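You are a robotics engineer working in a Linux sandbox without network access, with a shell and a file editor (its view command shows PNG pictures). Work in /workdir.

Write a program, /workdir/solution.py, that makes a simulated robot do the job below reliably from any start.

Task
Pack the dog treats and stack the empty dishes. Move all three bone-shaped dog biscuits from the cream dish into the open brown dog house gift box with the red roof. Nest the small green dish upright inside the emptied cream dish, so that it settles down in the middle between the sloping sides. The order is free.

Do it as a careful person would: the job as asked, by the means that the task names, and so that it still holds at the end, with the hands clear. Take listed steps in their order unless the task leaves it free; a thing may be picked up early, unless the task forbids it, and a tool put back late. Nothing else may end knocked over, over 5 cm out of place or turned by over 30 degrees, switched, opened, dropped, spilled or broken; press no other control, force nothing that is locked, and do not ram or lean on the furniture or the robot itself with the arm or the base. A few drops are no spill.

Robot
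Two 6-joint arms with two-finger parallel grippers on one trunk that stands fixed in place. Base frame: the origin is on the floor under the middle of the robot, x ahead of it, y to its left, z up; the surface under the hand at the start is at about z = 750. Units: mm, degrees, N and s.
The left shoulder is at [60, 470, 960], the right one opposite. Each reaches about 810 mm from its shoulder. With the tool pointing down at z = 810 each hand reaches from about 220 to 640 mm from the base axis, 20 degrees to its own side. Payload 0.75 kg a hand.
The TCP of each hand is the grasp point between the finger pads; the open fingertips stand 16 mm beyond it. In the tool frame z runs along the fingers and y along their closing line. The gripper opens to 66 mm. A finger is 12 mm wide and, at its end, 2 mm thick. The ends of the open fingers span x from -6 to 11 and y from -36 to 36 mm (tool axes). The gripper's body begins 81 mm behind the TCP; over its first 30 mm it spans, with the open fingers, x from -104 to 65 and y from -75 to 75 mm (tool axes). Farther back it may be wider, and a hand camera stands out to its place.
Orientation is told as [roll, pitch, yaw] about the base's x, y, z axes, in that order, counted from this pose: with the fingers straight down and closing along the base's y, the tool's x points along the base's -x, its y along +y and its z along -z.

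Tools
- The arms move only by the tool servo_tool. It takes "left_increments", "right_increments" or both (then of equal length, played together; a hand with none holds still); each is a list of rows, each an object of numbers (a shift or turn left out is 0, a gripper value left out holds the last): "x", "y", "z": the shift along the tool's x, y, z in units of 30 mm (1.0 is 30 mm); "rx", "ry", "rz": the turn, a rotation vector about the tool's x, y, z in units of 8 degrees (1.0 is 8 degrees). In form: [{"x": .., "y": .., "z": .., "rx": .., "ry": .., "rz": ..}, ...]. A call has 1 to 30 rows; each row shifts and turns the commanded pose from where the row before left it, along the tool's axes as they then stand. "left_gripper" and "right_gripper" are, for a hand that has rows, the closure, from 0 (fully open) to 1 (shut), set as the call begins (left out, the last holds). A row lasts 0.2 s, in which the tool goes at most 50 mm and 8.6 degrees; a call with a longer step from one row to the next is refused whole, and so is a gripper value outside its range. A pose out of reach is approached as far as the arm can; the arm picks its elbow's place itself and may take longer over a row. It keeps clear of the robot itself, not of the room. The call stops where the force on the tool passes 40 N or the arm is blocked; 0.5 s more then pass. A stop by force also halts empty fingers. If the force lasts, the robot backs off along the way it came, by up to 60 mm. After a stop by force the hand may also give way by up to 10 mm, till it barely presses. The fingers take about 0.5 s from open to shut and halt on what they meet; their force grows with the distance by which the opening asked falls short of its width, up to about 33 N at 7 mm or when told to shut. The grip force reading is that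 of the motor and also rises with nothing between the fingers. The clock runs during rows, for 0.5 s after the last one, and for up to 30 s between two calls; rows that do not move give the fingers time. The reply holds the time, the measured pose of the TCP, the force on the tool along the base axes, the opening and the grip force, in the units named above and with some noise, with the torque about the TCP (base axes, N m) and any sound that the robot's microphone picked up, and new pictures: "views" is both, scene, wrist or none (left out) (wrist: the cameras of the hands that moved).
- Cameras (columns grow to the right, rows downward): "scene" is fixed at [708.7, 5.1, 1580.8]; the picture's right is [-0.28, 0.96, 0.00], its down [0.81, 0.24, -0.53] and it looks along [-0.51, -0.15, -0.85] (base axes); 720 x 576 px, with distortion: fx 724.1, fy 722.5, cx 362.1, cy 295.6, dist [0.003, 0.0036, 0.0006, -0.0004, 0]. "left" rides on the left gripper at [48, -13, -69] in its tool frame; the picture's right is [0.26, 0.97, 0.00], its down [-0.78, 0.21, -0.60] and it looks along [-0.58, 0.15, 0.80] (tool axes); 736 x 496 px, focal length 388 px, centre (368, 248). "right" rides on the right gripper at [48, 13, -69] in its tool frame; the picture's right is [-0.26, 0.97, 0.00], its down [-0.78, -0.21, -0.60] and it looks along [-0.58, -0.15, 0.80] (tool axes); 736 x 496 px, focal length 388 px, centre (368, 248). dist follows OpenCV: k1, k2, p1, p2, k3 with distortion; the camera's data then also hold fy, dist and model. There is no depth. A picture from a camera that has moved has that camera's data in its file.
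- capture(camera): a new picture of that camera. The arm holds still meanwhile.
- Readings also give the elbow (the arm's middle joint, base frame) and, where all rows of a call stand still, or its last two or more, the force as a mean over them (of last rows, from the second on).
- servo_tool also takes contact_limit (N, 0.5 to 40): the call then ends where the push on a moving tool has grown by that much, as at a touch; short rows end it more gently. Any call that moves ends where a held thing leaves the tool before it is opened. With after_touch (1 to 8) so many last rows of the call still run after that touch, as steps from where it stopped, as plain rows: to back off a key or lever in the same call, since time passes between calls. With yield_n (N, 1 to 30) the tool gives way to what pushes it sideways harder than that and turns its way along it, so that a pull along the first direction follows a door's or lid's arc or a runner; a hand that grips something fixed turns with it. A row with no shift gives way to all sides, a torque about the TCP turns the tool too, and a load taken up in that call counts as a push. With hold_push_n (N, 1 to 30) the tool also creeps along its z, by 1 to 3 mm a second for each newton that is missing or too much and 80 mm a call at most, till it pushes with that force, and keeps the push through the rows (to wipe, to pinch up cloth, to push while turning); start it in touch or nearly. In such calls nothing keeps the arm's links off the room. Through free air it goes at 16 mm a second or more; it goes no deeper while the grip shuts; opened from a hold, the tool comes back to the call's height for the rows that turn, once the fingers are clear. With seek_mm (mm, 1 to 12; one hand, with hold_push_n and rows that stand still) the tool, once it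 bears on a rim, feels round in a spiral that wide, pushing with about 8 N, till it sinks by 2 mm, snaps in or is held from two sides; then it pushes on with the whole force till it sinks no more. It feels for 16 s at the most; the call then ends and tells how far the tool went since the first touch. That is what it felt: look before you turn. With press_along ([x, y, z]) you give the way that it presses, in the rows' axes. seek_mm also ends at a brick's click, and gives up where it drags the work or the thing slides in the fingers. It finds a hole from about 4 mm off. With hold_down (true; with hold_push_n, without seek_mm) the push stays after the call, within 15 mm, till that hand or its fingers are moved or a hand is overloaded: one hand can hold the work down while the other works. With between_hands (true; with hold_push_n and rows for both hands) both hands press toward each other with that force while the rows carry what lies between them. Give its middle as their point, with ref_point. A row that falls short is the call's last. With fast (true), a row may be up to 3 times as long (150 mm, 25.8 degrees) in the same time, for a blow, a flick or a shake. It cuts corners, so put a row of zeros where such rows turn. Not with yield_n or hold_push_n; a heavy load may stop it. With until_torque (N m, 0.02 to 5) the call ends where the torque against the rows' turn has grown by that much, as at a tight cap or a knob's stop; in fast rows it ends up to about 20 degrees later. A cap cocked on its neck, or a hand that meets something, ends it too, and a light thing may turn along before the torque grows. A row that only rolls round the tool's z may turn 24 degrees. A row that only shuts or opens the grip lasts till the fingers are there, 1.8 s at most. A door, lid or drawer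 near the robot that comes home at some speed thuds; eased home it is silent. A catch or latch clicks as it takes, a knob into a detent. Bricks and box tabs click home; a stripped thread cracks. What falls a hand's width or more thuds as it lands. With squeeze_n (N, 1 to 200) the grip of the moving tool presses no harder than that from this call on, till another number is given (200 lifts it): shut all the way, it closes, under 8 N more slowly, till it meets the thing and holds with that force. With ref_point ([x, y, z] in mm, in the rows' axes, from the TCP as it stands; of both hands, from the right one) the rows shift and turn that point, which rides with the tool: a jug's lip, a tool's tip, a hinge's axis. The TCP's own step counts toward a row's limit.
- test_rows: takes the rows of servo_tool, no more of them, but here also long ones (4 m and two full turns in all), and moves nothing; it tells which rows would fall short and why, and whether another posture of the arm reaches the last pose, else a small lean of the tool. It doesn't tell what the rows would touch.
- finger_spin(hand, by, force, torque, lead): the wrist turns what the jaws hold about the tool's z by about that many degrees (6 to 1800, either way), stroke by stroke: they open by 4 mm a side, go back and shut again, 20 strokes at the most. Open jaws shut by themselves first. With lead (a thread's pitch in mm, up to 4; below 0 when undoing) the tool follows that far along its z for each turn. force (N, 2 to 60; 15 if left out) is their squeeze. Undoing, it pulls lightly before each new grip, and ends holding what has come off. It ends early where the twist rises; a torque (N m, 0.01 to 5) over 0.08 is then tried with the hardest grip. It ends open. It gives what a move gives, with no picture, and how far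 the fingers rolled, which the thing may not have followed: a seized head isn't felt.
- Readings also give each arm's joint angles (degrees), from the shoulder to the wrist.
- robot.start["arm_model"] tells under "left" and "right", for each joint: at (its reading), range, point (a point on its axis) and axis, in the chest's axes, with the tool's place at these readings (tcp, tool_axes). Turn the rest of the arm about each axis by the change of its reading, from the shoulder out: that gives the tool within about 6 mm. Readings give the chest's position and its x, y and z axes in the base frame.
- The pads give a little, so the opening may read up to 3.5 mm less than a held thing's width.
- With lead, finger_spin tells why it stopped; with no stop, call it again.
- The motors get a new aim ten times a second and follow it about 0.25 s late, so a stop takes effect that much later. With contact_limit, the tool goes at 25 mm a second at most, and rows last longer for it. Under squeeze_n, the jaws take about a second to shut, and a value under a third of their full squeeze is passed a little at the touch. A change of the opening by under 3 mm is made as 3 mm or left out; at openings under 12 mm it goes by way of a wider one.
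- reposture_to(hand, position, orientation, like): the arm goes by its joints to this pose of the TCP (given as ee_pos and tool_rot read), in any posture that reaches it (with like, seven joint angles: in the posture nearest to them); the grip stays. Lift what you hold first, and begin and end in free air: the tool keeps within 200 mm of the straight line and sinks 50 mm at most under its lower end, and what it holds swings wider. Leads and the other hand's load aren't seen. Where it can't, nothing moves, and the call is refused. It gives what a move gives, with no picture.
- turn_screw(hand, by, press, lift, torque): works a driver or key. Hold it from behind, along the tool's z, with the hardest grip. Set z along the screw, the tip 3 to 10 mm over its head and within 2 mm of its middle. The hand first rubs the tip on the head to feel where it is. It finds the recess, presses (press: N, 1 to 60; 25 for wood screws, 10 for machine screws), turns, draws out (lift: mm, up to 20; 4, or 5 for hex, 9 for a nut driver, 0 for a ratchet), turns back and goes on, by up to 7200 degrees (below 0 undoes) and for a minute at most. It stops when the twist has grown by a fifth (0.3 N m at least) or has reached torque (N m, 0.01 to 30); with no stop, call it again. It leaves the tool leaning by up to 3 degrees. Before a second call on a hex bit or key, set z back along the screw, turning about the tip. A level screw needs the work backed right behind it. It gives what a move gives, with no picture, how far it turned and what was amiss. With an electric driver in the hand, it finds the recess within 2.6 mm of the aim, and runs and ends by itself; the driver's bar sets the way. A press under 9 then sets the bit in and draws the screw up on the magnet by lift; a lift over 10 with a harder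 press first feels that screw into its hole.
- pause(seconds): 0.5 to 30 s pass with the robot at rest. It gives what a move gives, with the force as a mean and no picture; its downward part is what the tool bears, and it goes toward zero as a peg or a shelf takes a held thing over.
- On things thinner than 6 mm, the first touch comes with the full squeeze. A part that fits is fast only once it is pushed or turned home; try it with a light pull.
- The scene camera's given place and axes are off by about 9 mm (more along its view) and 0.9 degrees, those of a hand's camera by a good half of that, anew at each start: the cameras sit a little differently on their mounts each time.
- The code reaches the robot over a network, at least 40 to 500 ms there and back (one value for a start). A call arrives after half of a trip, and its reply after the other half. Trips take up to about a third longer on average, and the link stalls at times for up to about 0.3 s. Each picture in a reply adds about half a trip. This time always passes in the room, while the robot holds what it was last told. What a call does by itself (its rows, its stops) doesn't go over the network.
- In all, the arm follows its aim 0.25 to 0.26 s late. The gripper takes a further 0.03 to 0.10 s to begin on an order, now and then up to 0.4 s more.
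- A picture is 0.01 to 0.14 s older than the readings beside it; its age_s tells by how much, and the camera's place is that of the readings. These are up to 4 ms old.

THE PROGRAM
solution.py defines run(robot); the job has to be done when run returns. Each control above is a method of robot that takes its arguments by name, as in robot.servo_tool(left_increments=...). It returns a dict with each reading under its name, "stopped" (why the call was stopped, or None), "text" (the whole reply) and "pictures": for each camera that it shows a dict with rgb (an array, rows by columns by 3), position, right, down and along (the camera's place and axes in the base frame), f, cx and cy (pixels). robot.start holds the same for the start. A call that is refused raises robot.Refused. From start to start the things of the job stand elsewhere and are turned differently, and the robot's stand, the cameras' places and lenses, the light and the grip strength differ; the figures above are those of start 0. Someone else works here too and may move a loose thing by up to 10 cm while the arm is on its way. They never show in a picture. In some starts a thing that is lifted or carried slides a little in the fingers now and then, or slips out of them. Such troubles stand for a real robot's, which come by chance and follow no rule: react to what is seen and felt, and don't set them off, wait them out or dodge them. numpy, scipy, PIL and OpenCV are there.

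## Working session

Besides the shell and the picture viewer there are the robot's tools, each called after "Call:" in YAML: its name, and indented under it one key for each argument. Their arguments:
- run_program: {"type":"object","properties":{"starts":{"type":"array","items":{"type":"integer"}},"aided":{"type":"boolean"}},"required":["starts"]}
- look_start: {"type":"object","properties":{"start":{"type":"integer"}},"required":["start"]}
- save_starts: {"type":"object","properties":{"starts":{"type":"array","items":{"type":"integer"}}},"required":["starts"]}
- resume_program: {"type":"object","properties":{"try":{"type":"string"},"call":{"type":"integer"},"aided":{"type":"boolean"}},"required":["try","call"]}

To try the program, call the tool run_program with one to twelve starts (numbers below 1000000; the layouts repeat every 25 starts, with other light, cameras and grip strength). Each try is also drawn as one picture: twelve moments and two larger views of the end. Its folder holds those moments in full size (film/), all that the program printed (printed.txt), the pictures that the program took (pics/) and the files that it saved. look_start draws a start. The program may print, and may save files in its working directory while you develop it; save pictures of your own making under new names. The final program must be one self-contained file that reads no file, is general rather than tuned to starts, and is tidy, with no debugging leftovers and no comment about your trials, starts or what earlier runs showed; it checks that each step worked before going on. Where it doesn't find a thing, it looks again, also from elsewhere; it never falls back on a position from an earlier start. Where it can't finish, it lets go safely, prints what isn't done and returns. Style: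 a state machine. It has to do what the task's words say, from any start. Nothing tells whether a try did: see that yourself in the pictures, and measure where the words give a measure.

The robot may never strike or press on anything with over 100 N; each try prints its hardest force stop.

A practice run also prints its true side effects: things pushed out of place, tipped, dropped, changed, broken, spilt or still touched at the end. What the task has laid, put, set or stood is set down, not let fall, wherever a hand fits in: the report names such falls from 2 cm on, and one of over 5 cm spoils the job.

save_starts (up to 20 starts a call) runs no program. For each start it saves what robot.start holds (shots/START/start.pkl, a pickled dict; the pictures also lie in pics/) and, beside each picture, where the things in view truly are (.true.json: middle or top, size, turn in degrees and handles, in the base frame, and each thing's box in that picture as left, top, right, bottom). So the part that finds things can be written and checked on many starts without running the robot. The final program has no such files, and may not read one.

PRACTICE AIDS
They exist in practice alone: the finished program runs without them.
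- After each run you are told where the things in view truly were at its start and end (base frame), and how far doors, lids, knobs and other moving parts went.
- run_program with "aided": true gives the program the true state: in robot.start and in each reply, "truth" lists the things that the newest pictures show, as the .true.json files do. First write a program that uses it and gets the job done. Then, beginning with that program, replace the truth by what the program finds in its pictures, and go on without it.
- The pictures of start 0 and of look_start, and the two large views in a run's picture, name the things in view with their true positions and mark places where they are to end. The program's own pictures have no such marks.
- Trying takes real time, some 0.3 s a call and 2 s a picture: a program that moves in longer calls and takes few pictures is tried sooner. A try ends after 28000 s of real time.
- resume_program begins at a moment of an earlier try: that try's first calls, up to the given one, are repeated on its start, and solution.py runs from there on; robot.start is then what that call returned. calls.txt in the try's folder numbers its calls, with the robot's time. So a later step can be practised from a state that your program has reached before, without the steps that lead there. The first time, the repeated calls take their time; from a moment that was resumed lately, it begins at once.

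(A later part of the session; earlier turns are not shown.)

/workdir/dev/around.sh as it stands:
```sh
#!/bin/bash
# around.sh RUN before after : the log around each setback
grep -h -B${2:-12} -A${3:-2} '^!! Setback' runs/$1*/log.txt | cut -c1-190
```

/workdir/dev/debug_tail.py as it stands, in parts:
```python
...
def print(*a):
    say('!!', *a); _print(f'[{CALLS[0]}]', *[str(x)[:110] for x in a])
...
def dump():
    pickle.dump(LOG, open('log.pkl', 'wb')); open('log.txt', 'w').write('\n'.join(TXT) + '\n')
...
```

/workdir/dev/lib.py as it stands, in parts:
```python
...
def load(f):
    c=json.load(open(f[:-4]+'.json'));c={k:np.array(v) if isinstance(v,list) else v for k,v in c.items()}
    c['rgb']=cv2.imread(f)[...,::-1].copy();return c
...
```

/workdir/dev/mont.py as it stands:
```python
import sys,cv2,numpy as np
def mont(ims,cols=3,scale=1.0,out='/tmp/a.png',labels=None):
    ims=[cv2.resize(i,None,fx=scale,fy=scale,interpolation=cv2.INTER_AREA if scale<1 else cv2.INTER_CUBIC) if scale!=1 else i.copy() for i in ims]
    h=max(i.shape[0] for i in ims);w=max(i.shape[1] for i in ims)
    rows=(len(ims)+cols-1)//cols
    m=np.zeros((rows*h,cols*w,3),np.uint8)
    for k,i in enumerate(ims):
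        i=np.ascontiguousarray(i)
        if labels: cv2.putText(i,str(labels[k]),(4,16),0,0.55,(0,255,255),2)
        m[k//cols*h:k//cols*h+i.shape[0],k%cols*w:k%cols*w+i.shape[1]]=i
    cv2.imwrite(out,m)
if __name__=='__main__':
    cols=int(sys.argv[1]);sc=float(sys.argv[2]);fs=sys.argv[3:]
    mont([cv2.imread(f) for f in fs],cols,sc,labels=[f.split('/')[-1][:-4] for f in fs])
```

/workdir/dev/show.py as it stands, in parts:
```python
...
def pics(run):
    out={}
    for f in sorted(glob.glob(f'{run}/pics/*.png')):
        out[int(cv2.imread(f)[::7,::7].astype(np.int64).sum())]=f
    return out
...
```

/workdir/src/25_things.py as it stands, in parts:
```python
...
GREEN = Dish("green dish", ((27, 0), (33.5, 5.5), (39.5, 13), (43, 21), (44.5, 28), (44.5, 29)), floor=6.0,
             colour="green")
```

```bash
cd /workdir && python3 -m dev.stats 012 | cut -c1-260; dev/around.sh 012_start117 12 0 | head -45
```

```text
012_start101 BIS90 BIS'76 BOX97 BOX'93 CRE88 CRE'62 GRE98 GRE'65 |F29 cost47 bz [14.9 14.7 15.3] dep [15.3 15.1] lean [23.6] ['the biscuit is no longer where it was']
012_start102 BIS95 BIS'71 BOX96 BOX'97 CRE89 CRE'67 GRE95 GRE'59 |F30 cost45 bz [14.5 14.7 14.7] dep [13.3 -6.3] lean [18.1] ['noload@reach_box', 'the biscuit is no longer where it was', 'noload@reach_box']
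012_start104 BIS98 BIS'79 BOX96 BOX'90 CRE90 CRE'100 GRE97 GRE'76 |F30 cost38 bz [13.5 14.6 14.3] dep [19.6 17.9] lean [24.4] ['noload@take_biscuit', 'noload@reach_box']
012_start105 BIS92 BIS'92 BOX99 BOX'96 CRE82 CRE'84 GRE73 GRE'52 |F34 cost48 bz [13.8 14.2 13.9] dep [16.7 15.3] lean [20.] ['the green dish has slid too far in the', 'the cream dish is not where it was exp', 'the green dish has slid too far in the', 'the gree
012_start110 BIS74 BIS'74 BOX99 BOX'92 CRE83 CRE'82 GRE97 GRE'63 |F30 cost59 bz [15.3 13.9 13.7] dep [16.7 12.2] lean [25.3] ['the green dish is no longer where it w']
012_start112 BIS93 BIS'77 BOX97 BOX'75 CRE82 CRE'100 GRE99 GRE'73 |F29 cost38 bz [13.7 13.9 13.9] dep [17.8 14.9] lean [21.4] ['noload@reach_box', 'noload@reach_box', 'noload@reach_box', 'noload@reach_box', 'noload@reach_box', 'noload@reach_box']
012_start113 BIS79 BIS'76 BOX97 BOX'90 CRE87 CRE'84 GRE94 GRE'61 |F30 cost45 bz [14.9 15.  15.4] dep [19.3 13.8] lean [22.7] ['noload@reach_box', 'noload@reach_box', 'noload@reach_box']
012_start114 BIS87 BIS'84 BOX100 BOX'90 CRE95 CRE'97 GRE97 GRE'57 |F29 cost46 bz [13.4 13.4 13.9] dep [17.8 17.1] lean [21.5] ['noload@take_biscuit', 'noload@reach_box', 'noload@reach_box', 'noload@reach_box']
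012_start116 BIS95 BIS'74 BOX94 BOX'88 CRE75 CRE'100 GRE77 GRE'52 |F28 cost34 bz [13.7 13.5 14.8] dep [15.7 14.3] lean [24.2] ['noload@reach_box', 'noload@reach_box', 'the biscuit is no longer where it was', 'noload@reach_box', 'the green dish has slid too far
012_start117 BIS92 BIS'80 BOX99 BOX'100 CRE87 |F30 cost46 bz [15.2] dep [] lean [] ['the biscuit is no longer where it was', 'the biscuit is no longer where it was', 'the biscuit is no longer where it was', 'the biscuit is no longer where it was', 'the biscuit
012_start118 BIS90 BIS'93 BOX100 BOX'91 CRE94 CRE'94 GRE97 GRE'80 |F35 cost52 bz [14.3 14.  14.7] dep [16.9 19.5] lean [26.1] []
012_start119 BIS95 BIS'76 BOX100 BOX'86 CRE81 CRE'100 GRE92 GRE'83 |F29 cost35 bz [13.8 12.4 11. ] dep [18.8 18.5] lean [22.2] ['noload@reach_box']
   truth {'dog biscu': [(328.0, 4.0, 761.0, -87.0, 0), (518.0, 19.0, 755.0, -144.0, 0), (372.0, -4.0, 761.0, -88.0, 0)]}
[18] t=53 r to [492.2 -15.7 905.9] err [-0.9 -0.6  0.4] rot 0.9 q [ 45.  41.  63.   8.  49. -84.] F [19. 20. -2.] op 43.5 0.1
      again x1 BOX [513.1  26.  749.5] d [ 1.2 -2.  -0.1] yaw 32.7 tilt 0.7 sup 1.00 shown 0.67
## reach_biscuit
[19] t=56 r to [ 389.3  -77.8 1028.3] err [-1.1 -1.9  3.7] rot 0.7 q [  48.   21.   69.    6.   77. -129.] F [16. 16.  4.] op 43.5 0.0
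      found CREAM [365.4  -9.  751.4]  yaw 5.7 tilt 1.7 sup 0.93 shown 1.00
      found BISCUIT [342.7  -0.7 760.5]  yaw 88.0 tilt 0.0 sup 1.00 shown 1.00
      found BISCUIT [385.8 -12.  760.5]  yaw 87.3 tilt 0.0 sup 1.00 shown 1.00
   plan cost 4 at [340.2  -1.1 774.6] lean 5 opening 50 standoffs [45]
[20] t=62 r to [344.1  -1.2 819.5] err [0.8 2.1 5.8] rot 0.7 q [  56.   52.   53.    7.   79. -123.] F [4. 5. 5.] op 49.4 0.1
[21] t=63 r to [344.1  -1.2 819.5] err [-0.7  1.   2.2] rot 0.4 q [  56.   52.   54.    8.   79. -124.] F [3. 3. 4.] op 49.4 0.0
      found BISCUIT [331.8  -0.8 762.6]  yaw 87.3 tilt 0.0 sup 0.98 shown 1.00
!! Setback: the biscuit is no longer where it was
--
[23] t=72 r to [ 340. -450. 1060.] err [-3.4  0.3  4.8] rot 1.1 q [  1. -15. 106.   4.  90.   1.] F [13.  2.  6.] op 49.4 0.1
      scene BISCUIT [342.4  -2.9 760.9]  yaw 92.5 tilt 0.0 sup 1.00 shown 1.00
      scene BISCUIT [386.5 -10.6 760.9]  yaw 92.0 tilt 0.0 sup 1.00 shown 1.00
## reach_biscuit
[26] t=83 r to [ 393.7  -80.7 1028.3] err [-2.4 -1.  -1.7] rot 0.5 q [  47.   22.   68.    6.   77. -129.] F [-14. -14.  -5.] op 49.4 0.0
      found CREAM [365.5  -8.9 751.3]  yaw 4.2 tilt 1.8 sup 0.93 shown 1.00
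      found BISCUIT [342.5  -0.7 760.5]  yaw 88.2 tilt 0.0 sup 1.00 shown 1.00
      found BISCUIT [385.6 -11.9 760.5]  yaw 87.1 tilt 0.0 sup 0.99 shown 1.00
   plan cost 5 at [340.2  -0.8 774.6] lean 5 opening 49 standoffs [45]
[27] t=88 r to [344.3  -0.9 819.4] err [ 1.9  2.2 -1.7] rot 0.3 q [  56.   53.   52.    8.   79. -124.] F [5. 6. 5.] op 49.4 0.1
      found BISCUIT [331.6  -0.6 762.3]  yaw 87.1 tilt 0.0 sup 0.98 shown 1.00
      found BISCUIT [375.4 -12.3 765. ]  yaw 86.7 tilt 0.0 sup 0.97 shown 0.53
!! Setback: the biscuit is no longer where it was
--
[29] t=97 r to [ 340. -450. 1060.] err [-2.7  0.7  0.2] rot 0.8 q [  2. -15. 106.   4.  90.   1.] F [13.  0.  8.] op 49.4 0.1
      scene BISCUIT [342.4  -2.8 760.9]  yaw 92.4 tilt 0.0 sup 1.00 shown 1.00
      scene BISCUIT [386.5 -10.5 760.9]  yaw 92.1 tilt 0.0 sup 1.00 shown 1.00
## reach_biscuit
[32] t=107 r to [ 393.6  -80.6 1028.3] err [-1.5 -1.9 -0.5] rot 0.5 q [  47.   22.   68.    6.   78. -129.] F [-13. -15.  -6.] op 49.4 0.0
      found CREAM [365.7  -9.1 751.3]  yaw 4.3 tilt 1.9 sup 0.94 shown 1.00
      found BISCUIT [342.6  -0.8 760.5]  yaw 88.3 tilt 0.0 sup 1.00 shown 1.00
      found BISCUIT [385.7 -12.  760.5]  yaw 87.3 tilt 0.0 sup 0.98 shown 1.00
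   plan cost 5 at [340.3  -0.9 774.6] lean 5 opening 49 standoffs [45]
[33] t=113 r to [344.5  -1.  819.4] err [1.6 2.4 0.2] rot 0.6 q [  56.   53.   52.    8.   79. -124.] F [5. 6. 5.] op 49.4 0.1
      found BISCUIT [331.8  -0.6 762.5]  yaw 87.2 tilt 0.0 sup 0.98 shown 1.00
      found BISCUIT [375.5 -12.2 765. ]  yaw 86.8 tilt 0.0 sup 0.97 shown 0.50
!! Setback: the biscuit is no longer where it was
--
## survey
[35] t=122 r to [ 340. -450. 1060.] err [-1.2  0.6  0.2] rot 0.4 q [  2. -14. 106.   3.  90.   2.] F [13.  1.  6.] op 49.4 0.1
      scene BISCUIT [342.5  -2.9 760.9]  yaw 92.4 tilt 0.0 sup 1.00 shown 1.00
```

```bash
cd /workdir && for s in 101 102 116; do echo == $s; grep -m1 -B7 "Setback: the biscuit" runs/012_start$s/log.txt | cut -c1-190; done
```

```text
== 101
[31] t=100 r to [ 417.6 -123.1 1012.5] err [-0.9 -0.6  2.3] rot 0.4 q [  46.   25.   64.   -5.   87. -137.] F [12. 11.  0.] op 44.5 0.0
      found CREAM [403.6 -55.2 754.6]  yaw -0.6 tilt 1.4 sup 0.94 shown 1.00
      found BISCUIT [423.8 -55.6 760.6]  yaw 93.2 tilt 0.0 sup 1.00 shown 1.00
   plan cost 4 at [418.4 -55.3 774. ] lean 6 opening 51 standoffs [45]
   truth {'dog biscu': [(546.0, -116.0, 755.0, -27.0, 0), (543.0, -111.0, 764.0, 154.0, 0), (393.0, -53.0, 761.0, -87.0, 0)]}
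[32] t=105 r to [414.1 -55.6 818.8] err [1.  1.5 2.3] rot 0.6 q [  52.   45.   67.   -7.   64. -129.] F [1. 2. 6.] op 51.4 0.0
      found BISCUIT [392.5 -51.6 760.5]  yaw 93.1 tilt 0.0 sup 0.95 shown 1.00
!! Setback: the biscuit is no longer where it was
== 102
[33] t=99 r to [ 297.3   -8.5 1015.3] err [-1.7 -1.4  2.4] rot 0.4 q [65. 15. 82. -7. 59. 73.] F [ 9. 19.  4.] op 44.4 0.0
      found CREAM [346.2 -45.6 750.3]  yaw -1.6 tilt 1.9 sup 0.92 shown 1.00
      found BISCUIT [325.6 -41.1 760.5]  yaw 93.3 tilt 0.1 sup 1.00 shown 1.00
   plan cost 2 at [329.6 -40.8 773.9] lean 0 opening 49 standoffs [45]
   truth {'dog biscu': [(356.0, -54.0, 761.0, -87.0, 0), (523.0, -19.0, 755.0, 52.0, 0), (518.0, -22.0, 764.0, 44.0, 0)]}
[34] t=103 r to [329.6 -40.8 818.9] err [3.2 0.1 3. ] rot 0.6 q [58. 40. 76. -2. 64. 56.] F [3. 6. 5.] op 49.6 0.1
      found BISCUIT [357.7 -53.4 759.6]  yaw 92.1 tilt 0.0 sup 0.99 shown 1.00
!! Setback: the biscuit is no longer where it was
== 116
[31] t=90 l to [ 275.    15.1 1013.2] err [2.2 0.2 0.6] rot 0.6 q [-66.  23.  68.   3.  80. -68.] F [  7. -14.  -1.] op 44.5 0.1
      found CREAM [348.5  -1.5 757.8]  yaw 0.3 tilt 1.1 sup 1.00 shown 1.00
      found BISCUIT [375.5  -5.7 760.7]  yaw 91.9 tilt 0.0 sup 1.00 shown 1.00
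   plan cost 3 at [378.   -5.4 774.9] lean 6 opening 50 standoffs [45]
   truth {'dog biscu': [(348.0, 10.0, 761.0, -89.0, 0)]}
[32] t=95 l to [373.2  -5.6 819.7] err [-0.1 -0.2  0. ] rot 0.2 q [-59.  52.  54.   7.  72. -63.] F [-0. -0.  4.] op 50.5 0.1
      found BISCUIT [350.4  13.1 762.3]  yaw 90.8 tilt 0.1 sup 0.98 shown 1.00
!! Setback: the biscuit is no longer where it was
```

```bash
cd /workdir && cat > dev/dish.sh <<'E'
#!/bin/bash
sed -n '/## check_dishes/,$p' runs/$1*/log.txt | sed -e "s/'dog biscu': \[[^]]*\],\? \?//" -e 's/ err \[\([^]]*\)\] rot [0-9.]* q/ e[\1] q/' -e 's/\.0,/,/g' -e 's/  */ /g' | grep -v -E 'truth \{\}|NONE; best GREEN.*sup 0.00' | cut -c1-${2:-150}
E
chmod +x dev/dish.sh; dev/dish.sh 012_start105 | head -150
```

```text
## check_dishes
[50] t=138 r to [442.8 41.5 934. ] e[-0.1 1. 0.8] q [54. 46. 46. -2. 63. 63.] F [-17. -24. -3.] op 66.0 0.1
 found BOX [508. 68.8 747. ] yaw 73.5 tilt 0.7 sup 0.99 shown 1.00
 level: skew [-0.2 -0.6 0. ] rise 2.2 -> [509.7 70.1 750. ]
[51] t=143 r to [322. -53.3 950.8] e[-0.2 -0. -1.7] q [ 58. 29. 70. 0. 82. -20.] F [12. 20. 1.] op 66.0 0.2
 found CREAM [345. -3. 750.] yaw 0.8 tilt 1.5 sup 0.94 shown 1.00
## reach_dish
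[52] t=147 r to [ 314.3 -297.9 902.5] e[0.6 3.9 4.2] q [ 34. -1. 123. 1. 58. 1.] F [12. 10. -1.] op 66.0 0.1
 found GREEN [ 352.8 -279.3 749.2] yaw -2.5 tilt 0.9 sup 0.96 shown 1.00
 plan cost 17 at [ 328.8 -243.3 777.1] lean 22 opening 24 standoffs [45]
[53] t=151 r to [ 318.4 -230. 818.9] e[1.2 2.8 2.9] q [ 55. 20. 116. -27. 53. 35.] F [1. 4. 7.] op 24.0 0.1
 again x1 GREEN [ 354.8 -286.3 750.1] d [ 2.8 -6.7 0.1] yaw 0.9 tilt 0.8 sup 0.87 shown 0.71
[54] t=152 r to [ 320.9 -236.5 818.7] e[-1. 0.3 0.7] q [ 54. 20. 117. -27. 53. 32.] F [1. 4. 4.] op 24.0 0.1
 again x7 GREEN [ 354.3 -285.8 750.7] d [-0.5 0.5 0.6] yaw 1.2 tilt 0.4 sup 0.82 shown 0.84
## take_dish
[55] t=154 r to [ 327.9 -247. 788.4] e[0.5 1.8 1.2] q [ 52. 24. 118. -29. 47. 34.] F [2. 3. 6.] op 24.0 0.0
[56] t=155 r to [ 330.4 -250.1 778.2] e[1.6 1. 1.7] q [ 51. 25. 119. -30. 45. 35.] F [2. 5. 6.] op 24.0 0.0
 truth {'bead dish': [(356, -278, 765, 33, 2)]}
 truth {'bead dish': [(358, -278, 790, 35, 2)]}
[58] t=159 r to [ 331.8 -249.9 801.6] e[1.2 0.2 2. ] q [ 51. 21. 119. -29. 48. 32.] F [ 3. 3. -10.] op 3.2 21.4
 again x4 GREEN [ 358.4 -284.6 776.7] d [1.4 0.7 0.6] yaw 3.8 tilt 0.6 sup 0.78 shown 0.62
 load True [ 2.5 -30.2 40.8] z [ -0.2 -20.6 -53.5] depth 16.7
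## carry_dish
 truth {'bead dish': [(349, -122, 788, 47, 2)]}
[59] t=163 r to [318.8 -97.2 802.2] e[-0.8 -2.7 -1.7] q [ 64. 36. 91. -24. 61. 26.] F [ -8. -16. 3.] op 3.2 21.6
 again x1 GREEN [ 349.4 -127.8 774. ] d [-0.9 0.7 0.2] yaw 17.7 tilt 0.6 sup 0.89 shown 0.61
 load True [ 2.5 -29.2 40.2] z [ -0.4 -21.1 -53.3] depth 17.3
## centre_dish
 truth {'bead dish': [(346, 2, 803, 57, 2)]}
[60] t=168 r to [309.7 19.1 817.6] e[ 1.3 -1. -3.1] q [ 70. 52. 57. -22. 76. 15.] F [ -9. -28. 2.] op 3.2 20.7
 again x4 GREEN [356.3 -7.4 784.2] d [ 9.4 -3.4 -3.9] yaw 31.0 tilt 2.7 sup 0.64 shown 0.61
 load True [ 1. -37. 47.5] z [ 2.5 -22.1 -52.8] depth 14.1
 again x1 CREAM [348.5 -5.9 750.2] d [ 2.8 -3.3 0.2] yaw 0.1 tilt 0.2 sup 0.93 shown 0.22
 truth {'bead dish': [(339, 5, 808, 57, 4)]}
[61] t=170 r to [303.6 20.9 820.4] e[ 0.2 0.1 -1.7] q [ 71. 54. 52. -22. 81. 13.] F [ -8. -30. 1.] op 3.2 20.7
 again x4 GREEN [362.2 -12.3 780.8] d [13.2 -6.6 -8.5] yaw 33.5 tilt 4.2 sup 0.80 shown 0.65
 load True [ 0.3 -47.3 61. ] z [ 4.8 -18.6 -54. ] depth 1.7
 again x7 CREAM [348.3 -4.5 751.5] d [-0.4 1.3 1.5] yaw 0.1 tilt 0.1 sup 0.85 shown 0.23
 truth {'bead dish': [(330, 11, 819, 57, 5)]}
[62] t=172 r to [294.1 28.9 833. ] e[ 2.1 -0.9 -1. ] q [ 71. 56. 45. -18. 87. 10.] F [-11. -32. -0.] op 3.2 21.1
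 again x4 GREEN [352.9 -6.5 789.3] d [ 1.3 -0.7 -0.9] yaw 33.0 tilt 0.4 sup 0.81 shown 0.65
 load True [ 0.3 -48.4 62.3] z [ 5. -18.4 -54. ] depth 0.5
 again x1 CREAM [348.3 -4.6 750.6] d [-1.1 0. 0.6] yaw 0.3 tilt 0.4 sup 0.88 shown 0.24
## set_dish
 truth {'bead dish': [(327, 14, 797, 58, 5)]}
[63] t=174 r to [292.1 29.6 808.2] e[1.2 0.5 2.5] q [ 71. 58. 46. -18. 85. 11.] F [-1. -3. 5.] op 3.2 20.5
 truth {'bead dish': [(328, 15, 789, 57, 4)], 'treat dis': [(347, 2, 766, -89, 0)]}
[64] t=175 r to [292.1 29.6 798.2] e[1.2 1.6 4. ] q [ 71. 58. 47. -18. 83. 12.] F [3. 6. 7.] op 3.2 20.8
 truth {'bead dish': [(330, 13, 780, 59, 10)]}
 truth {'bead dish': [(342, 5, 772, 69, 0)]}
[66] t=180 r to [281.9 40.8 844.8] e[-0.7 -2.2 -9.5] q [ 73. 58. 41. -18. 90. 11.] F [-2. -9. -8.] op 11.2 0.0
## check_dishes
[67] t=183 r to [300.5 -89.3 936.4] e[-1. -1.2 -2.2] q [ 58. 10. 105. 1. 46. -21.] F [ 9. 17. 0.] op 11.2 0.0
 found CREAM [345.7 -2.4 747.8] yaw 6.7 tilt 0.3 sup 0.84 shown 0.82
 found GREEN [339.5 0.6 756.7] yaw 3.2 tilt 0.8 sup 0.73 shown 0.84
## reach_dish
[68] t=186 r to [239.8 12.7 947. ] e[-0.4 -1. -1.4] q [ 70. 34. 62. -0. 85. -10.] F [ -8. -25. -5.] op 11.2 0.0
 found GREEN [338. 2.7 756.3] yaw 0.3 tilt 2.2 sup 0.95 shown 1.00
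 plan cost 24 at [297.8 15.5 783.6] lean 22 opening 14 standoffs [45]
[69] t=190 r to [281.3 19. 825.4] e[1. 0.1 0.1] q [ 73. 45. 69. -24. 67. 5.] F [1. 5. 5.] op 14.0 0.0
 again x7 GREEN [343.7 -0.7 756.4] d [ 4.8 -3.3 -0.1] yaw -0.0 tilt 4.8 sup 0.68 shown 0.80
[70] t=191 r to [292. 15.6 829.8] e[ 0.1 -0.6 0.5] q [ 71. 45. 67. -18. 69. -1.] F [ -9. -23. -0.] op 14.0 0.0
 again x7 GREEN [341.7 -1. 756.3] d [-2. -0.4 -0. ] yaw -0.7 tilt 3.2 sup 0.69 shown 0.76
## take_dish
[71] t=193 r to [298.7 12.4 796.2] e[-0.2 -0.2 2.8] q [ 70. 47. 70. -21. 62. 3.] F [-2. 2. 8.] op 14.0 0.0
 truth {'bead dish': [(342, 6, 773, 65, 2)], 'treat dis': [(347, 2, 768, -94, 2)]}
[72] t=194 r to [302.2 11.7 785.8] e[-1.7 5.5 12.5] q [ 70. 47. 70. -21. 62. 3.] F [-11. -19. 17.] op 14.0 0.1
 truth {'bead dish': [(345, 8, 773, 67, 2)], 'treat dis': [(346, 2, 766, -94, 0)]}
 truth {'bead dish': [(344, 6, 777, 68, 3)]}
[74] t=197 r to [304.9 14.9 804.7] e[-1.7 -2.1 -8.6] q [ 70. 47. 69. -21. 63. 2.] F [ 1. 4. -10.] op 3.2 20.5
 again x4 GREEN [345.7 -1.7 761.1] d [ 2.9 -1.8 -5.7] yaw -0.6 tilt 3.2 sup 0.52 shown 0.65
 load True [ 5.2 -30.8 47.7] z [ -3.3 -19.6 -53.7] depth 9.8
## carry_dish
## centre_dish
 truth {'bead dish': [(344, 4, 804, 69, 1)]}
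[75] t=200 r to [301.4 8.9 825.5] e[ 1.5 0.3 -3. ] q [ 70. 43. 73. -22. 61. 3.] F [10. 25. -6.] op 3.2 20.8
 again x4 GREEN [355.1 -3.8 784.2] d [ 8.7 -0.1 -3.8] yaw -1.5 tilt 2.8 sup 0.60 shown 0.64
 load True [ 3.7 -37.5 54.2] z [ -0.7 -21.2 -53.2] depth 7.3
 again x1 CREAM [346. -4.7 749.6] d [ 1. -1. -0.4] yaw -0.6 tilt 0.1 sup 0.96 shown 0.19
 truth {'bead dish': [(333, 0, 803, 68, 4)]}
[76] t=201 r to [292.8 9.8 827.6] e[-1.1 -3.9 -6.9] q [ 72. 43. 73. -24. 64. 4.] F [ -6. -22. 1.] op 3.2 21.2
 again x4 GREEN [358.1 -11.5 775.7] d [13.7 -2.2 -8.3] yaw -1.7 tilt 3.5 sup 0.78 shown 0.68
 load True [ 3. -47.3 67. ] z [ 2.1 -18.3 -54.3] depth -4.3
 again x7 CREAM [345.6 -4.4 751.9] d [-0.2 0.5 1.9] yaw 0.3 tilt 0.3 sup 0.84 shown 0.23
 truth {'bead dish': [(324, 5, 816, 68, 6)]}
[77] t=204 r to [283.2 14.6 839.3] e[ 0.4 -1.7 -3.8] q [ 72. 44. 67. -20. 71. 0.] F [ -8. -24. 1.] op 3.2 21.1
 again x4 GREEN [349.7 -6.5 786. ] d [ 2.2 -0.4 -1.6] yaw -1.3 tilt 0.7 sup 0.77 shown 0.69
 load True [ 2.9 -48.9 69.2] z [ 2.5 -17.8 -54.4] depth -6.3
 again x1 CREAM [345.6 -3.9 749.6] d [-1.4 -0.1 -0.4] yaw 0.4 tilt 0.3 sup 0.91 shown 0.23
## set_dish
 truth {'bead dish': [(321, 8, 794, 68, 5)]}
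[78] t=205 r to [279.7 15.1 815.4] e[ 1.3 0.6 -1. ] q [ 72. 46. 68. -19. 68. 1.] F [2. 5. 5.] op 3.2 21.1
 truth {'bead dish': [(322, 7, 786, 68, 6)], 'treat dis': [(341, 3, 766, -96, 0)]}
[79] t=206 r to [279.7 15.1 805.4] e[ 1.8 -0.8 -0.2] q [ 72. 47. 68. -20. 68. 2.] F [ -3. -11. 6.] op 3.2 20.7
 truth {'bead dish': [(330, 7, 772, 72, 0)]}
[81] t=210 r to [268. 19.2 847.8] e[-0.8 -0.4 -1.5] q [ 74. 44. 65. -19. 74. 1.] F [ -0. -3. -10.] op 11.2 0.1
## check_dishes
[82] t=213 r to [ 261.8 -29.6 1020.6] e[ 1. -0.3 2.3] q [ 65. 26. 61. 0. 94. -13.] F [10. 22. 4.] op 11.2 0.0
 found CREAM [335.2 -0.4 748.6] yaw -7.6 tilt 1.2 sup 0.94 shown 0.90
 watch GREEN [321. -3.1 750. ] 2 was [347.1 -5. 750. ]
 found GREEN [324.1 4.2 757.9] yaw 2.4 tilt 0.7 sup 1.00 shown 0.94
## reach_dish
[83] t=216 r to [224.1 13.1 948.4] e[-0.2 1.4 0.3] q [ 71. 33. 63. 0. 84. -10.] F [2. 6. 7.] op 11.2 0.1
 found GREEN [327. 3.8 756.6] yaw -0.4 tilt 2.4 sup 0.96 shown 1.00
 plan cost 30 at [285.7 10.8 783.6] lean 22 opening 14 standoffs [45]
[84] t=219 r to [268.9 12. 825.4] e[ 1.9 -0.1 -0.3] q [ 74. 41. 77. -25. 61. 0.] F [0. 7. 5.] op 14.0 0.0
 again x7 GREEN [332.1 0.6 757.2] d [ 3.9 -3.2 0.7] yaw 0.2 tilt 5.1 sup 0.70 shown 0.81
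[85] t=221 r to [279. 9.4 830.9] e[ 0.1 -0.5 -1.7] q [ 72. 41. 74. -19. 64. -7.] F [ -8. -21. 1.] op 14.0 0.0
 again x7 GREEN [330.8 0.4 756.9] d [-1.3 -0.2 -0.3] yaw -0.1 tilt 3.7 sup 0.69 shown 0.79
## take_dish
[86] t=222 r to [286.5 7. 797.2] e[0.7 3.4 2.7] q [ 71. 43. 76. -21. 57. -3.] F [-0. 1. 5.] op 14.0 0.0
 truth {'bead dish': [(331, 7, 772, 71, 0)], 'treat dis': [(342, 3, 766, -97, 0)]}
[87] t=224 r to [290. 6.9 786.7] e[-2.1 3.4 10.7] q [ 71. 43. 77. -21. 56. -3.] F [ -8. -10. 17.] op 14.0 0.1
 truth {'bead dish': [(352, 14, 772, 146, 0)], 'treat dis': [(348, 8, 766, -91, 0)]}
[89] t=227 r to [289.5 10.8 805.2] e[ 2.8 -2.8 -0.5] q [ 71. 43. 77. -21. 56. -4.] F [ 7. 18. -6.] op 0.0 16.2
 again x4 GREEN [347. 6.9 761.1] d [ 13.7 5.1 -14. ] yaw 1.8 tilt 4.5 sup 0.55 shown 0.61
 load True [ -1.7 -37.7 59. ] z [ -2.2 -22.6 -52.6] depth 4.6
!! Setback: the green dish has slid too far in the fingers
## recover
## survey
[90] t=234 r to [ 340. -450. 1060.] e[-1.4 0.7 0. ] q [ 3. -15. 107. 2. 88. 3.] F [14. 2. 5.] op 0.0 16.4
## check_dishes
[92] t=240 r to [ 379.2 -124.1 920. ] e[2.5 0.5 1.5] q [ 43. 10. 113. 23. 25. -74.] F [3. 2. 8.] op 0.0 16.7
 NONE; best CREAM [348. 4.3 749.3] yaw -3.9 tilt 0.7 sup 0.86 shown 1.00
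!! Setback: the cream dish is not where it was expected
## recover
## survey
[93] t=245 r to [ 340. -450. 1060.] e[-3.7 2.1 -3.4] q [ 4. -15. 107. 1. 89. 4.] F [ 1. 0. -10.] op 0.0 15.8
 watch CREAM [347.8 9.2 750. ] -6 was None
## check_dishes
[95] t=251 r to [ 423.8 -122.7 991.6] e[-1.3 0.2 -4.1] q [ 41. 17. 84. 7. 62. -60.] F [-13. -12. -2.] op 0.0 16.0
 found CREAM [342.9 5.5 749.6] yaw 2.1 tilt 0.7 sup 0.89 shown 1.00
 found GREEN [347.1 9.1 758.7] yaw -3.0 tilt 2.8 sup 0.78 shown 1.00
## reach_dish
[96] t=255 r to [249.4 -11.3 947. ] e[-0.1 -2.5 -2.5] q [ 67. 30. 70. -0. 82. -31.] F [ -9. -22. -5.] op 0.0 16.1
 found GREEN [348.3 10.9 756.1] yaw 0.7 tilt 2.1 sup 0.99 shown 1.00
 plan cost 24 at [306. 12. 783.6] lean 22 opening 14 standoffs [45]
[97] t=259 r to [289.2 10.8 825.4] e[-1.3 1.5 -0.9] q [ 72. 40. 79. -25. 56. -9.] F [ -6. -19. 3.] op 14.0 0.0
 again x7 GREEN [353.9 7.8 756.9] d [ 4.8 -3.2 0.4] yaw -0.2 tilt 5.2 sup 0.81 shown 0.68
[98] t=260 r to [300.4 8.9 830.9] e[ 1.9 -1.2 0.5] q [ 69. 41. 74. -18. 61. -17.] F [ -9. -21. 0.] op 14.0 0.0
 again x7 GREEN [353.4 6.9 755.3] d [-0.5 -0.9 -1.7] yaw 0.1 tilt 2.2 sup 0.71 shown 0.79
[99] t=261 r to [296.2 6.6 826.4] e[ 0.1 -0.9 -5.4] q [ 70. 40. 78. -21. 56. -13.] F [10. 23. -6.] op 14.0 0.2
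 again x7 GREEN [354.1 8. 755.9] d [0.7 1.1 0.6] yaw 0.1 tilt 4.5 sup 0.60 shown 0.80
## take_dish
[100] t=263 r to [309.7 9.8 796.5] e[-0.9 0.4 0.4] q [ 69. 45. 73. -20. 57. -16.] F [ -8. -19. 5.] op 14.0 0.0
[101] t=264 r to [313. 9.8 786.1] e[ 0.3 0.2 -0.5] q [ 68. 47. 73. -20. 56. -16.] F [ -8. -19. 5.] op 14.0 0.0
 truth {'bead dish': [(354, 15, 772, 146, 0)]}
 truth {'bead dish': [(354, 12, 786, 146, 1)]}
[103] t=268 r to [313.9 10.7 806. ] e[ 0.3 -2. -5.6] q [ 68. 45. 72. -19. 59. -17.] F [ -1. -3. -10.] op 2.0 21.8
 again x4 GREEN [366. 6.4 764.4] d [10.8 0. -5.9] yaw -2.7 tilt 2.6 sup 0.70 shown 0.64
```

```bash
cd /workdir && python3 -m dev.show 012_start105 2 1.0 58 60 61 69 74 92
```

```text
(no output)
```

View /tmp/a.png

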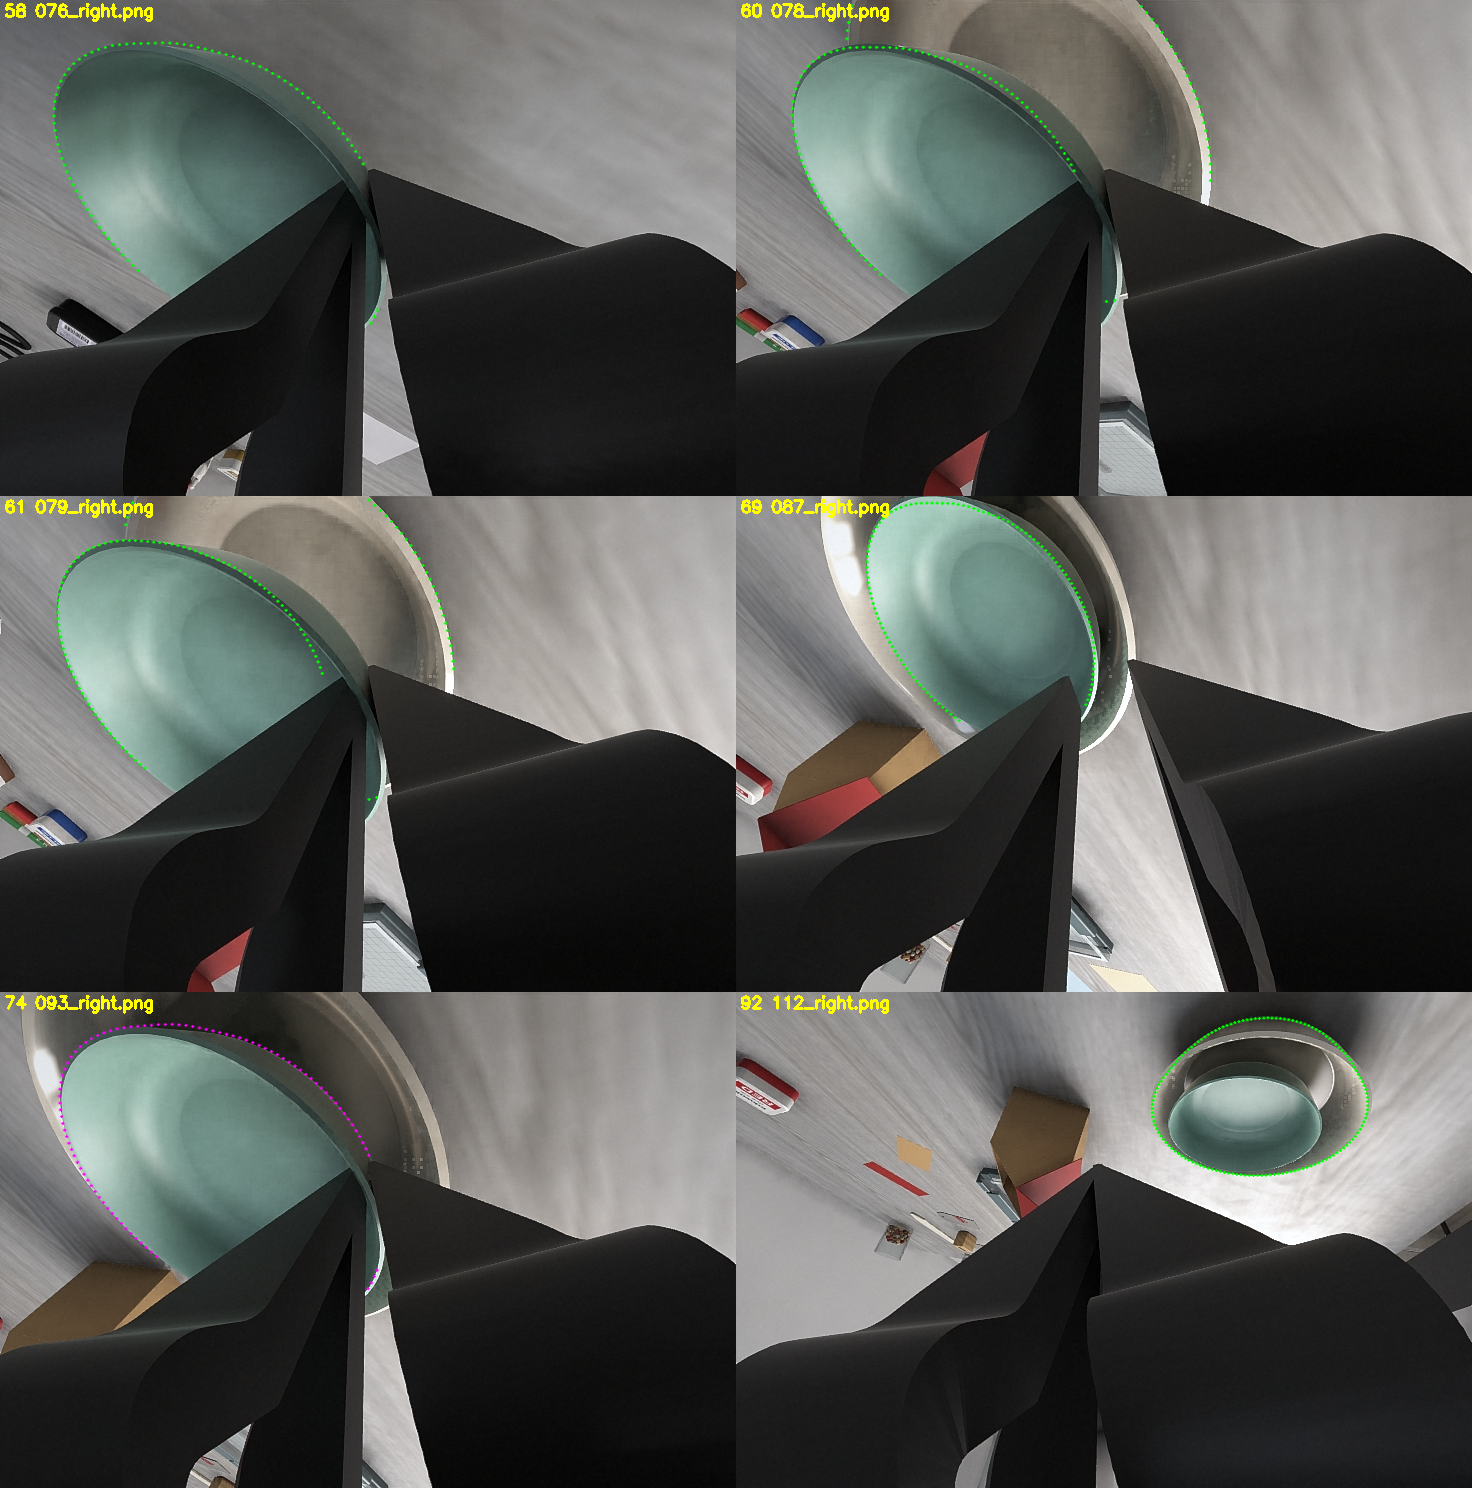

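```bash
cd /workdir && cat dev/lib.py | head -40; cat > dev/sets.py <<'E'
"""collect logged close-up fits"""
from dev.show import *
import re
def truth_by_call(run):
    out={};cur={}
    for l in open(run+'/log.txt'):
        if l.startswith('   truth'): cur={**cur,**eval(l[9:])}
        m=re.match(r'\[(\d+)\]',l)
        if m: out[int(m[1])]=dict(cur)
    return out
def collect(prefixes,pred):
    rows=[]
    for pre in prefixes:
        for run in sorted(glob.glob(f'runs/{pre}*')):
            L=[l for l in pickle.load(open(run+'/log.pkl','rb')) if l['kind']=='fit' and not l['scene'] and pred(l)]
            if not L: continue
            P=pics(run);T=truth_by_call(run)
            for c in sorted({l['call'] for l in L}):
                ls=[l for l in L if l['call']==c];b=max(ls,key=lambda l:l['support']*np.sqrt(l['shown']))
                rows.append(dict(b,guess=ls[0]['guess'],run=run[5:],file=P[b['key']],truth=T.get(c,{})))
    return rows
if __name__=='__main__':
    pre=sys.argv[1:]
    S=dict(held=collect(pre,lambda l:l['name']=='GREEN' and l['spread'][3]==7),near=collect(pre,lambda l:l['name']=='GREEN' and l['spread'][0]==6),
           cream=collect(pre,lambda l:l['name']=='CREAM' and l['spread'][0]==6),hover=collect(pre,lambda l:l['name']=='BISCUIT' and l['spread'][2]==4 and l['spread'][0]==5))
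    pickle.dump(S,open('/tmp/sets.pkl','wb'));print({k:len(v) for k,v in S.items()})
E
time python3 -m dev.sets 010 011 012
```

```text
import glob,json,pickle,sys,time
sys.path.insert(0,'/workdir/dev')
from mont import mont
for _f in sorted(glob.glob('/workdir/src/*.py')): exec(compile(open(_f).read(),_f,'exec'))
np.set_printoptions(precision=1,suppress=True,linewidth=200)
def load(f):
    c=json.load(open(f[:-4]+'.json'));c={k:np.array(v) if isinstance(v,list) else v for k,v in c.items()}
    c['rgb']=cv2.imread(f)[...,::-1].copy();return c
def truth(s):
    T=json.load(open(f'/workdir/shots/{s%25}/pics/000_scene.true.json'))['things'];o={}
    for t in T: o.setdefault(t['name'],[]).append(t)
    r=o['gift box roof'][0];b=o['dog house gift box'][0];c=o['treat dish'][0];g=o['bead dish'][0]
    return dict(box=upright(*r['pivot'][:2],750,b['yaw']),cream=upright(*c['centre'][:2],750,c['yaw']),green=upright(*g['centre'][:2],750,g['yaw']),bis=[upright(*t['centre'][:2],761.2,t['yaw']) for t in o['dog biscuit']])
def draw(im,uv,col=(0,255,0),S=1):
    for p in uv: cv2.circle(im,tuple(np.round((np.clip(p,-5000,5000)*S+(S-1)/2)*8).astype(int).tolist()),7,col,-1,cv2.LINE_AA,3)
def overlay(im,v,shape,pose,col=(0,255,0),S=1):
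    uv=v.project(apply(pose,shape.outline(v,pose)[0]));draw(im,uv[v.shows(uv)],col,S)
wrap=lambda a,p=360:(a+p/2)%p-p/2
{'held': 100, 'near': 59, 'cream': 46, 'hover': 88}
real	0m53.546s
user	0m48.673s
sys	0m2.058s
```

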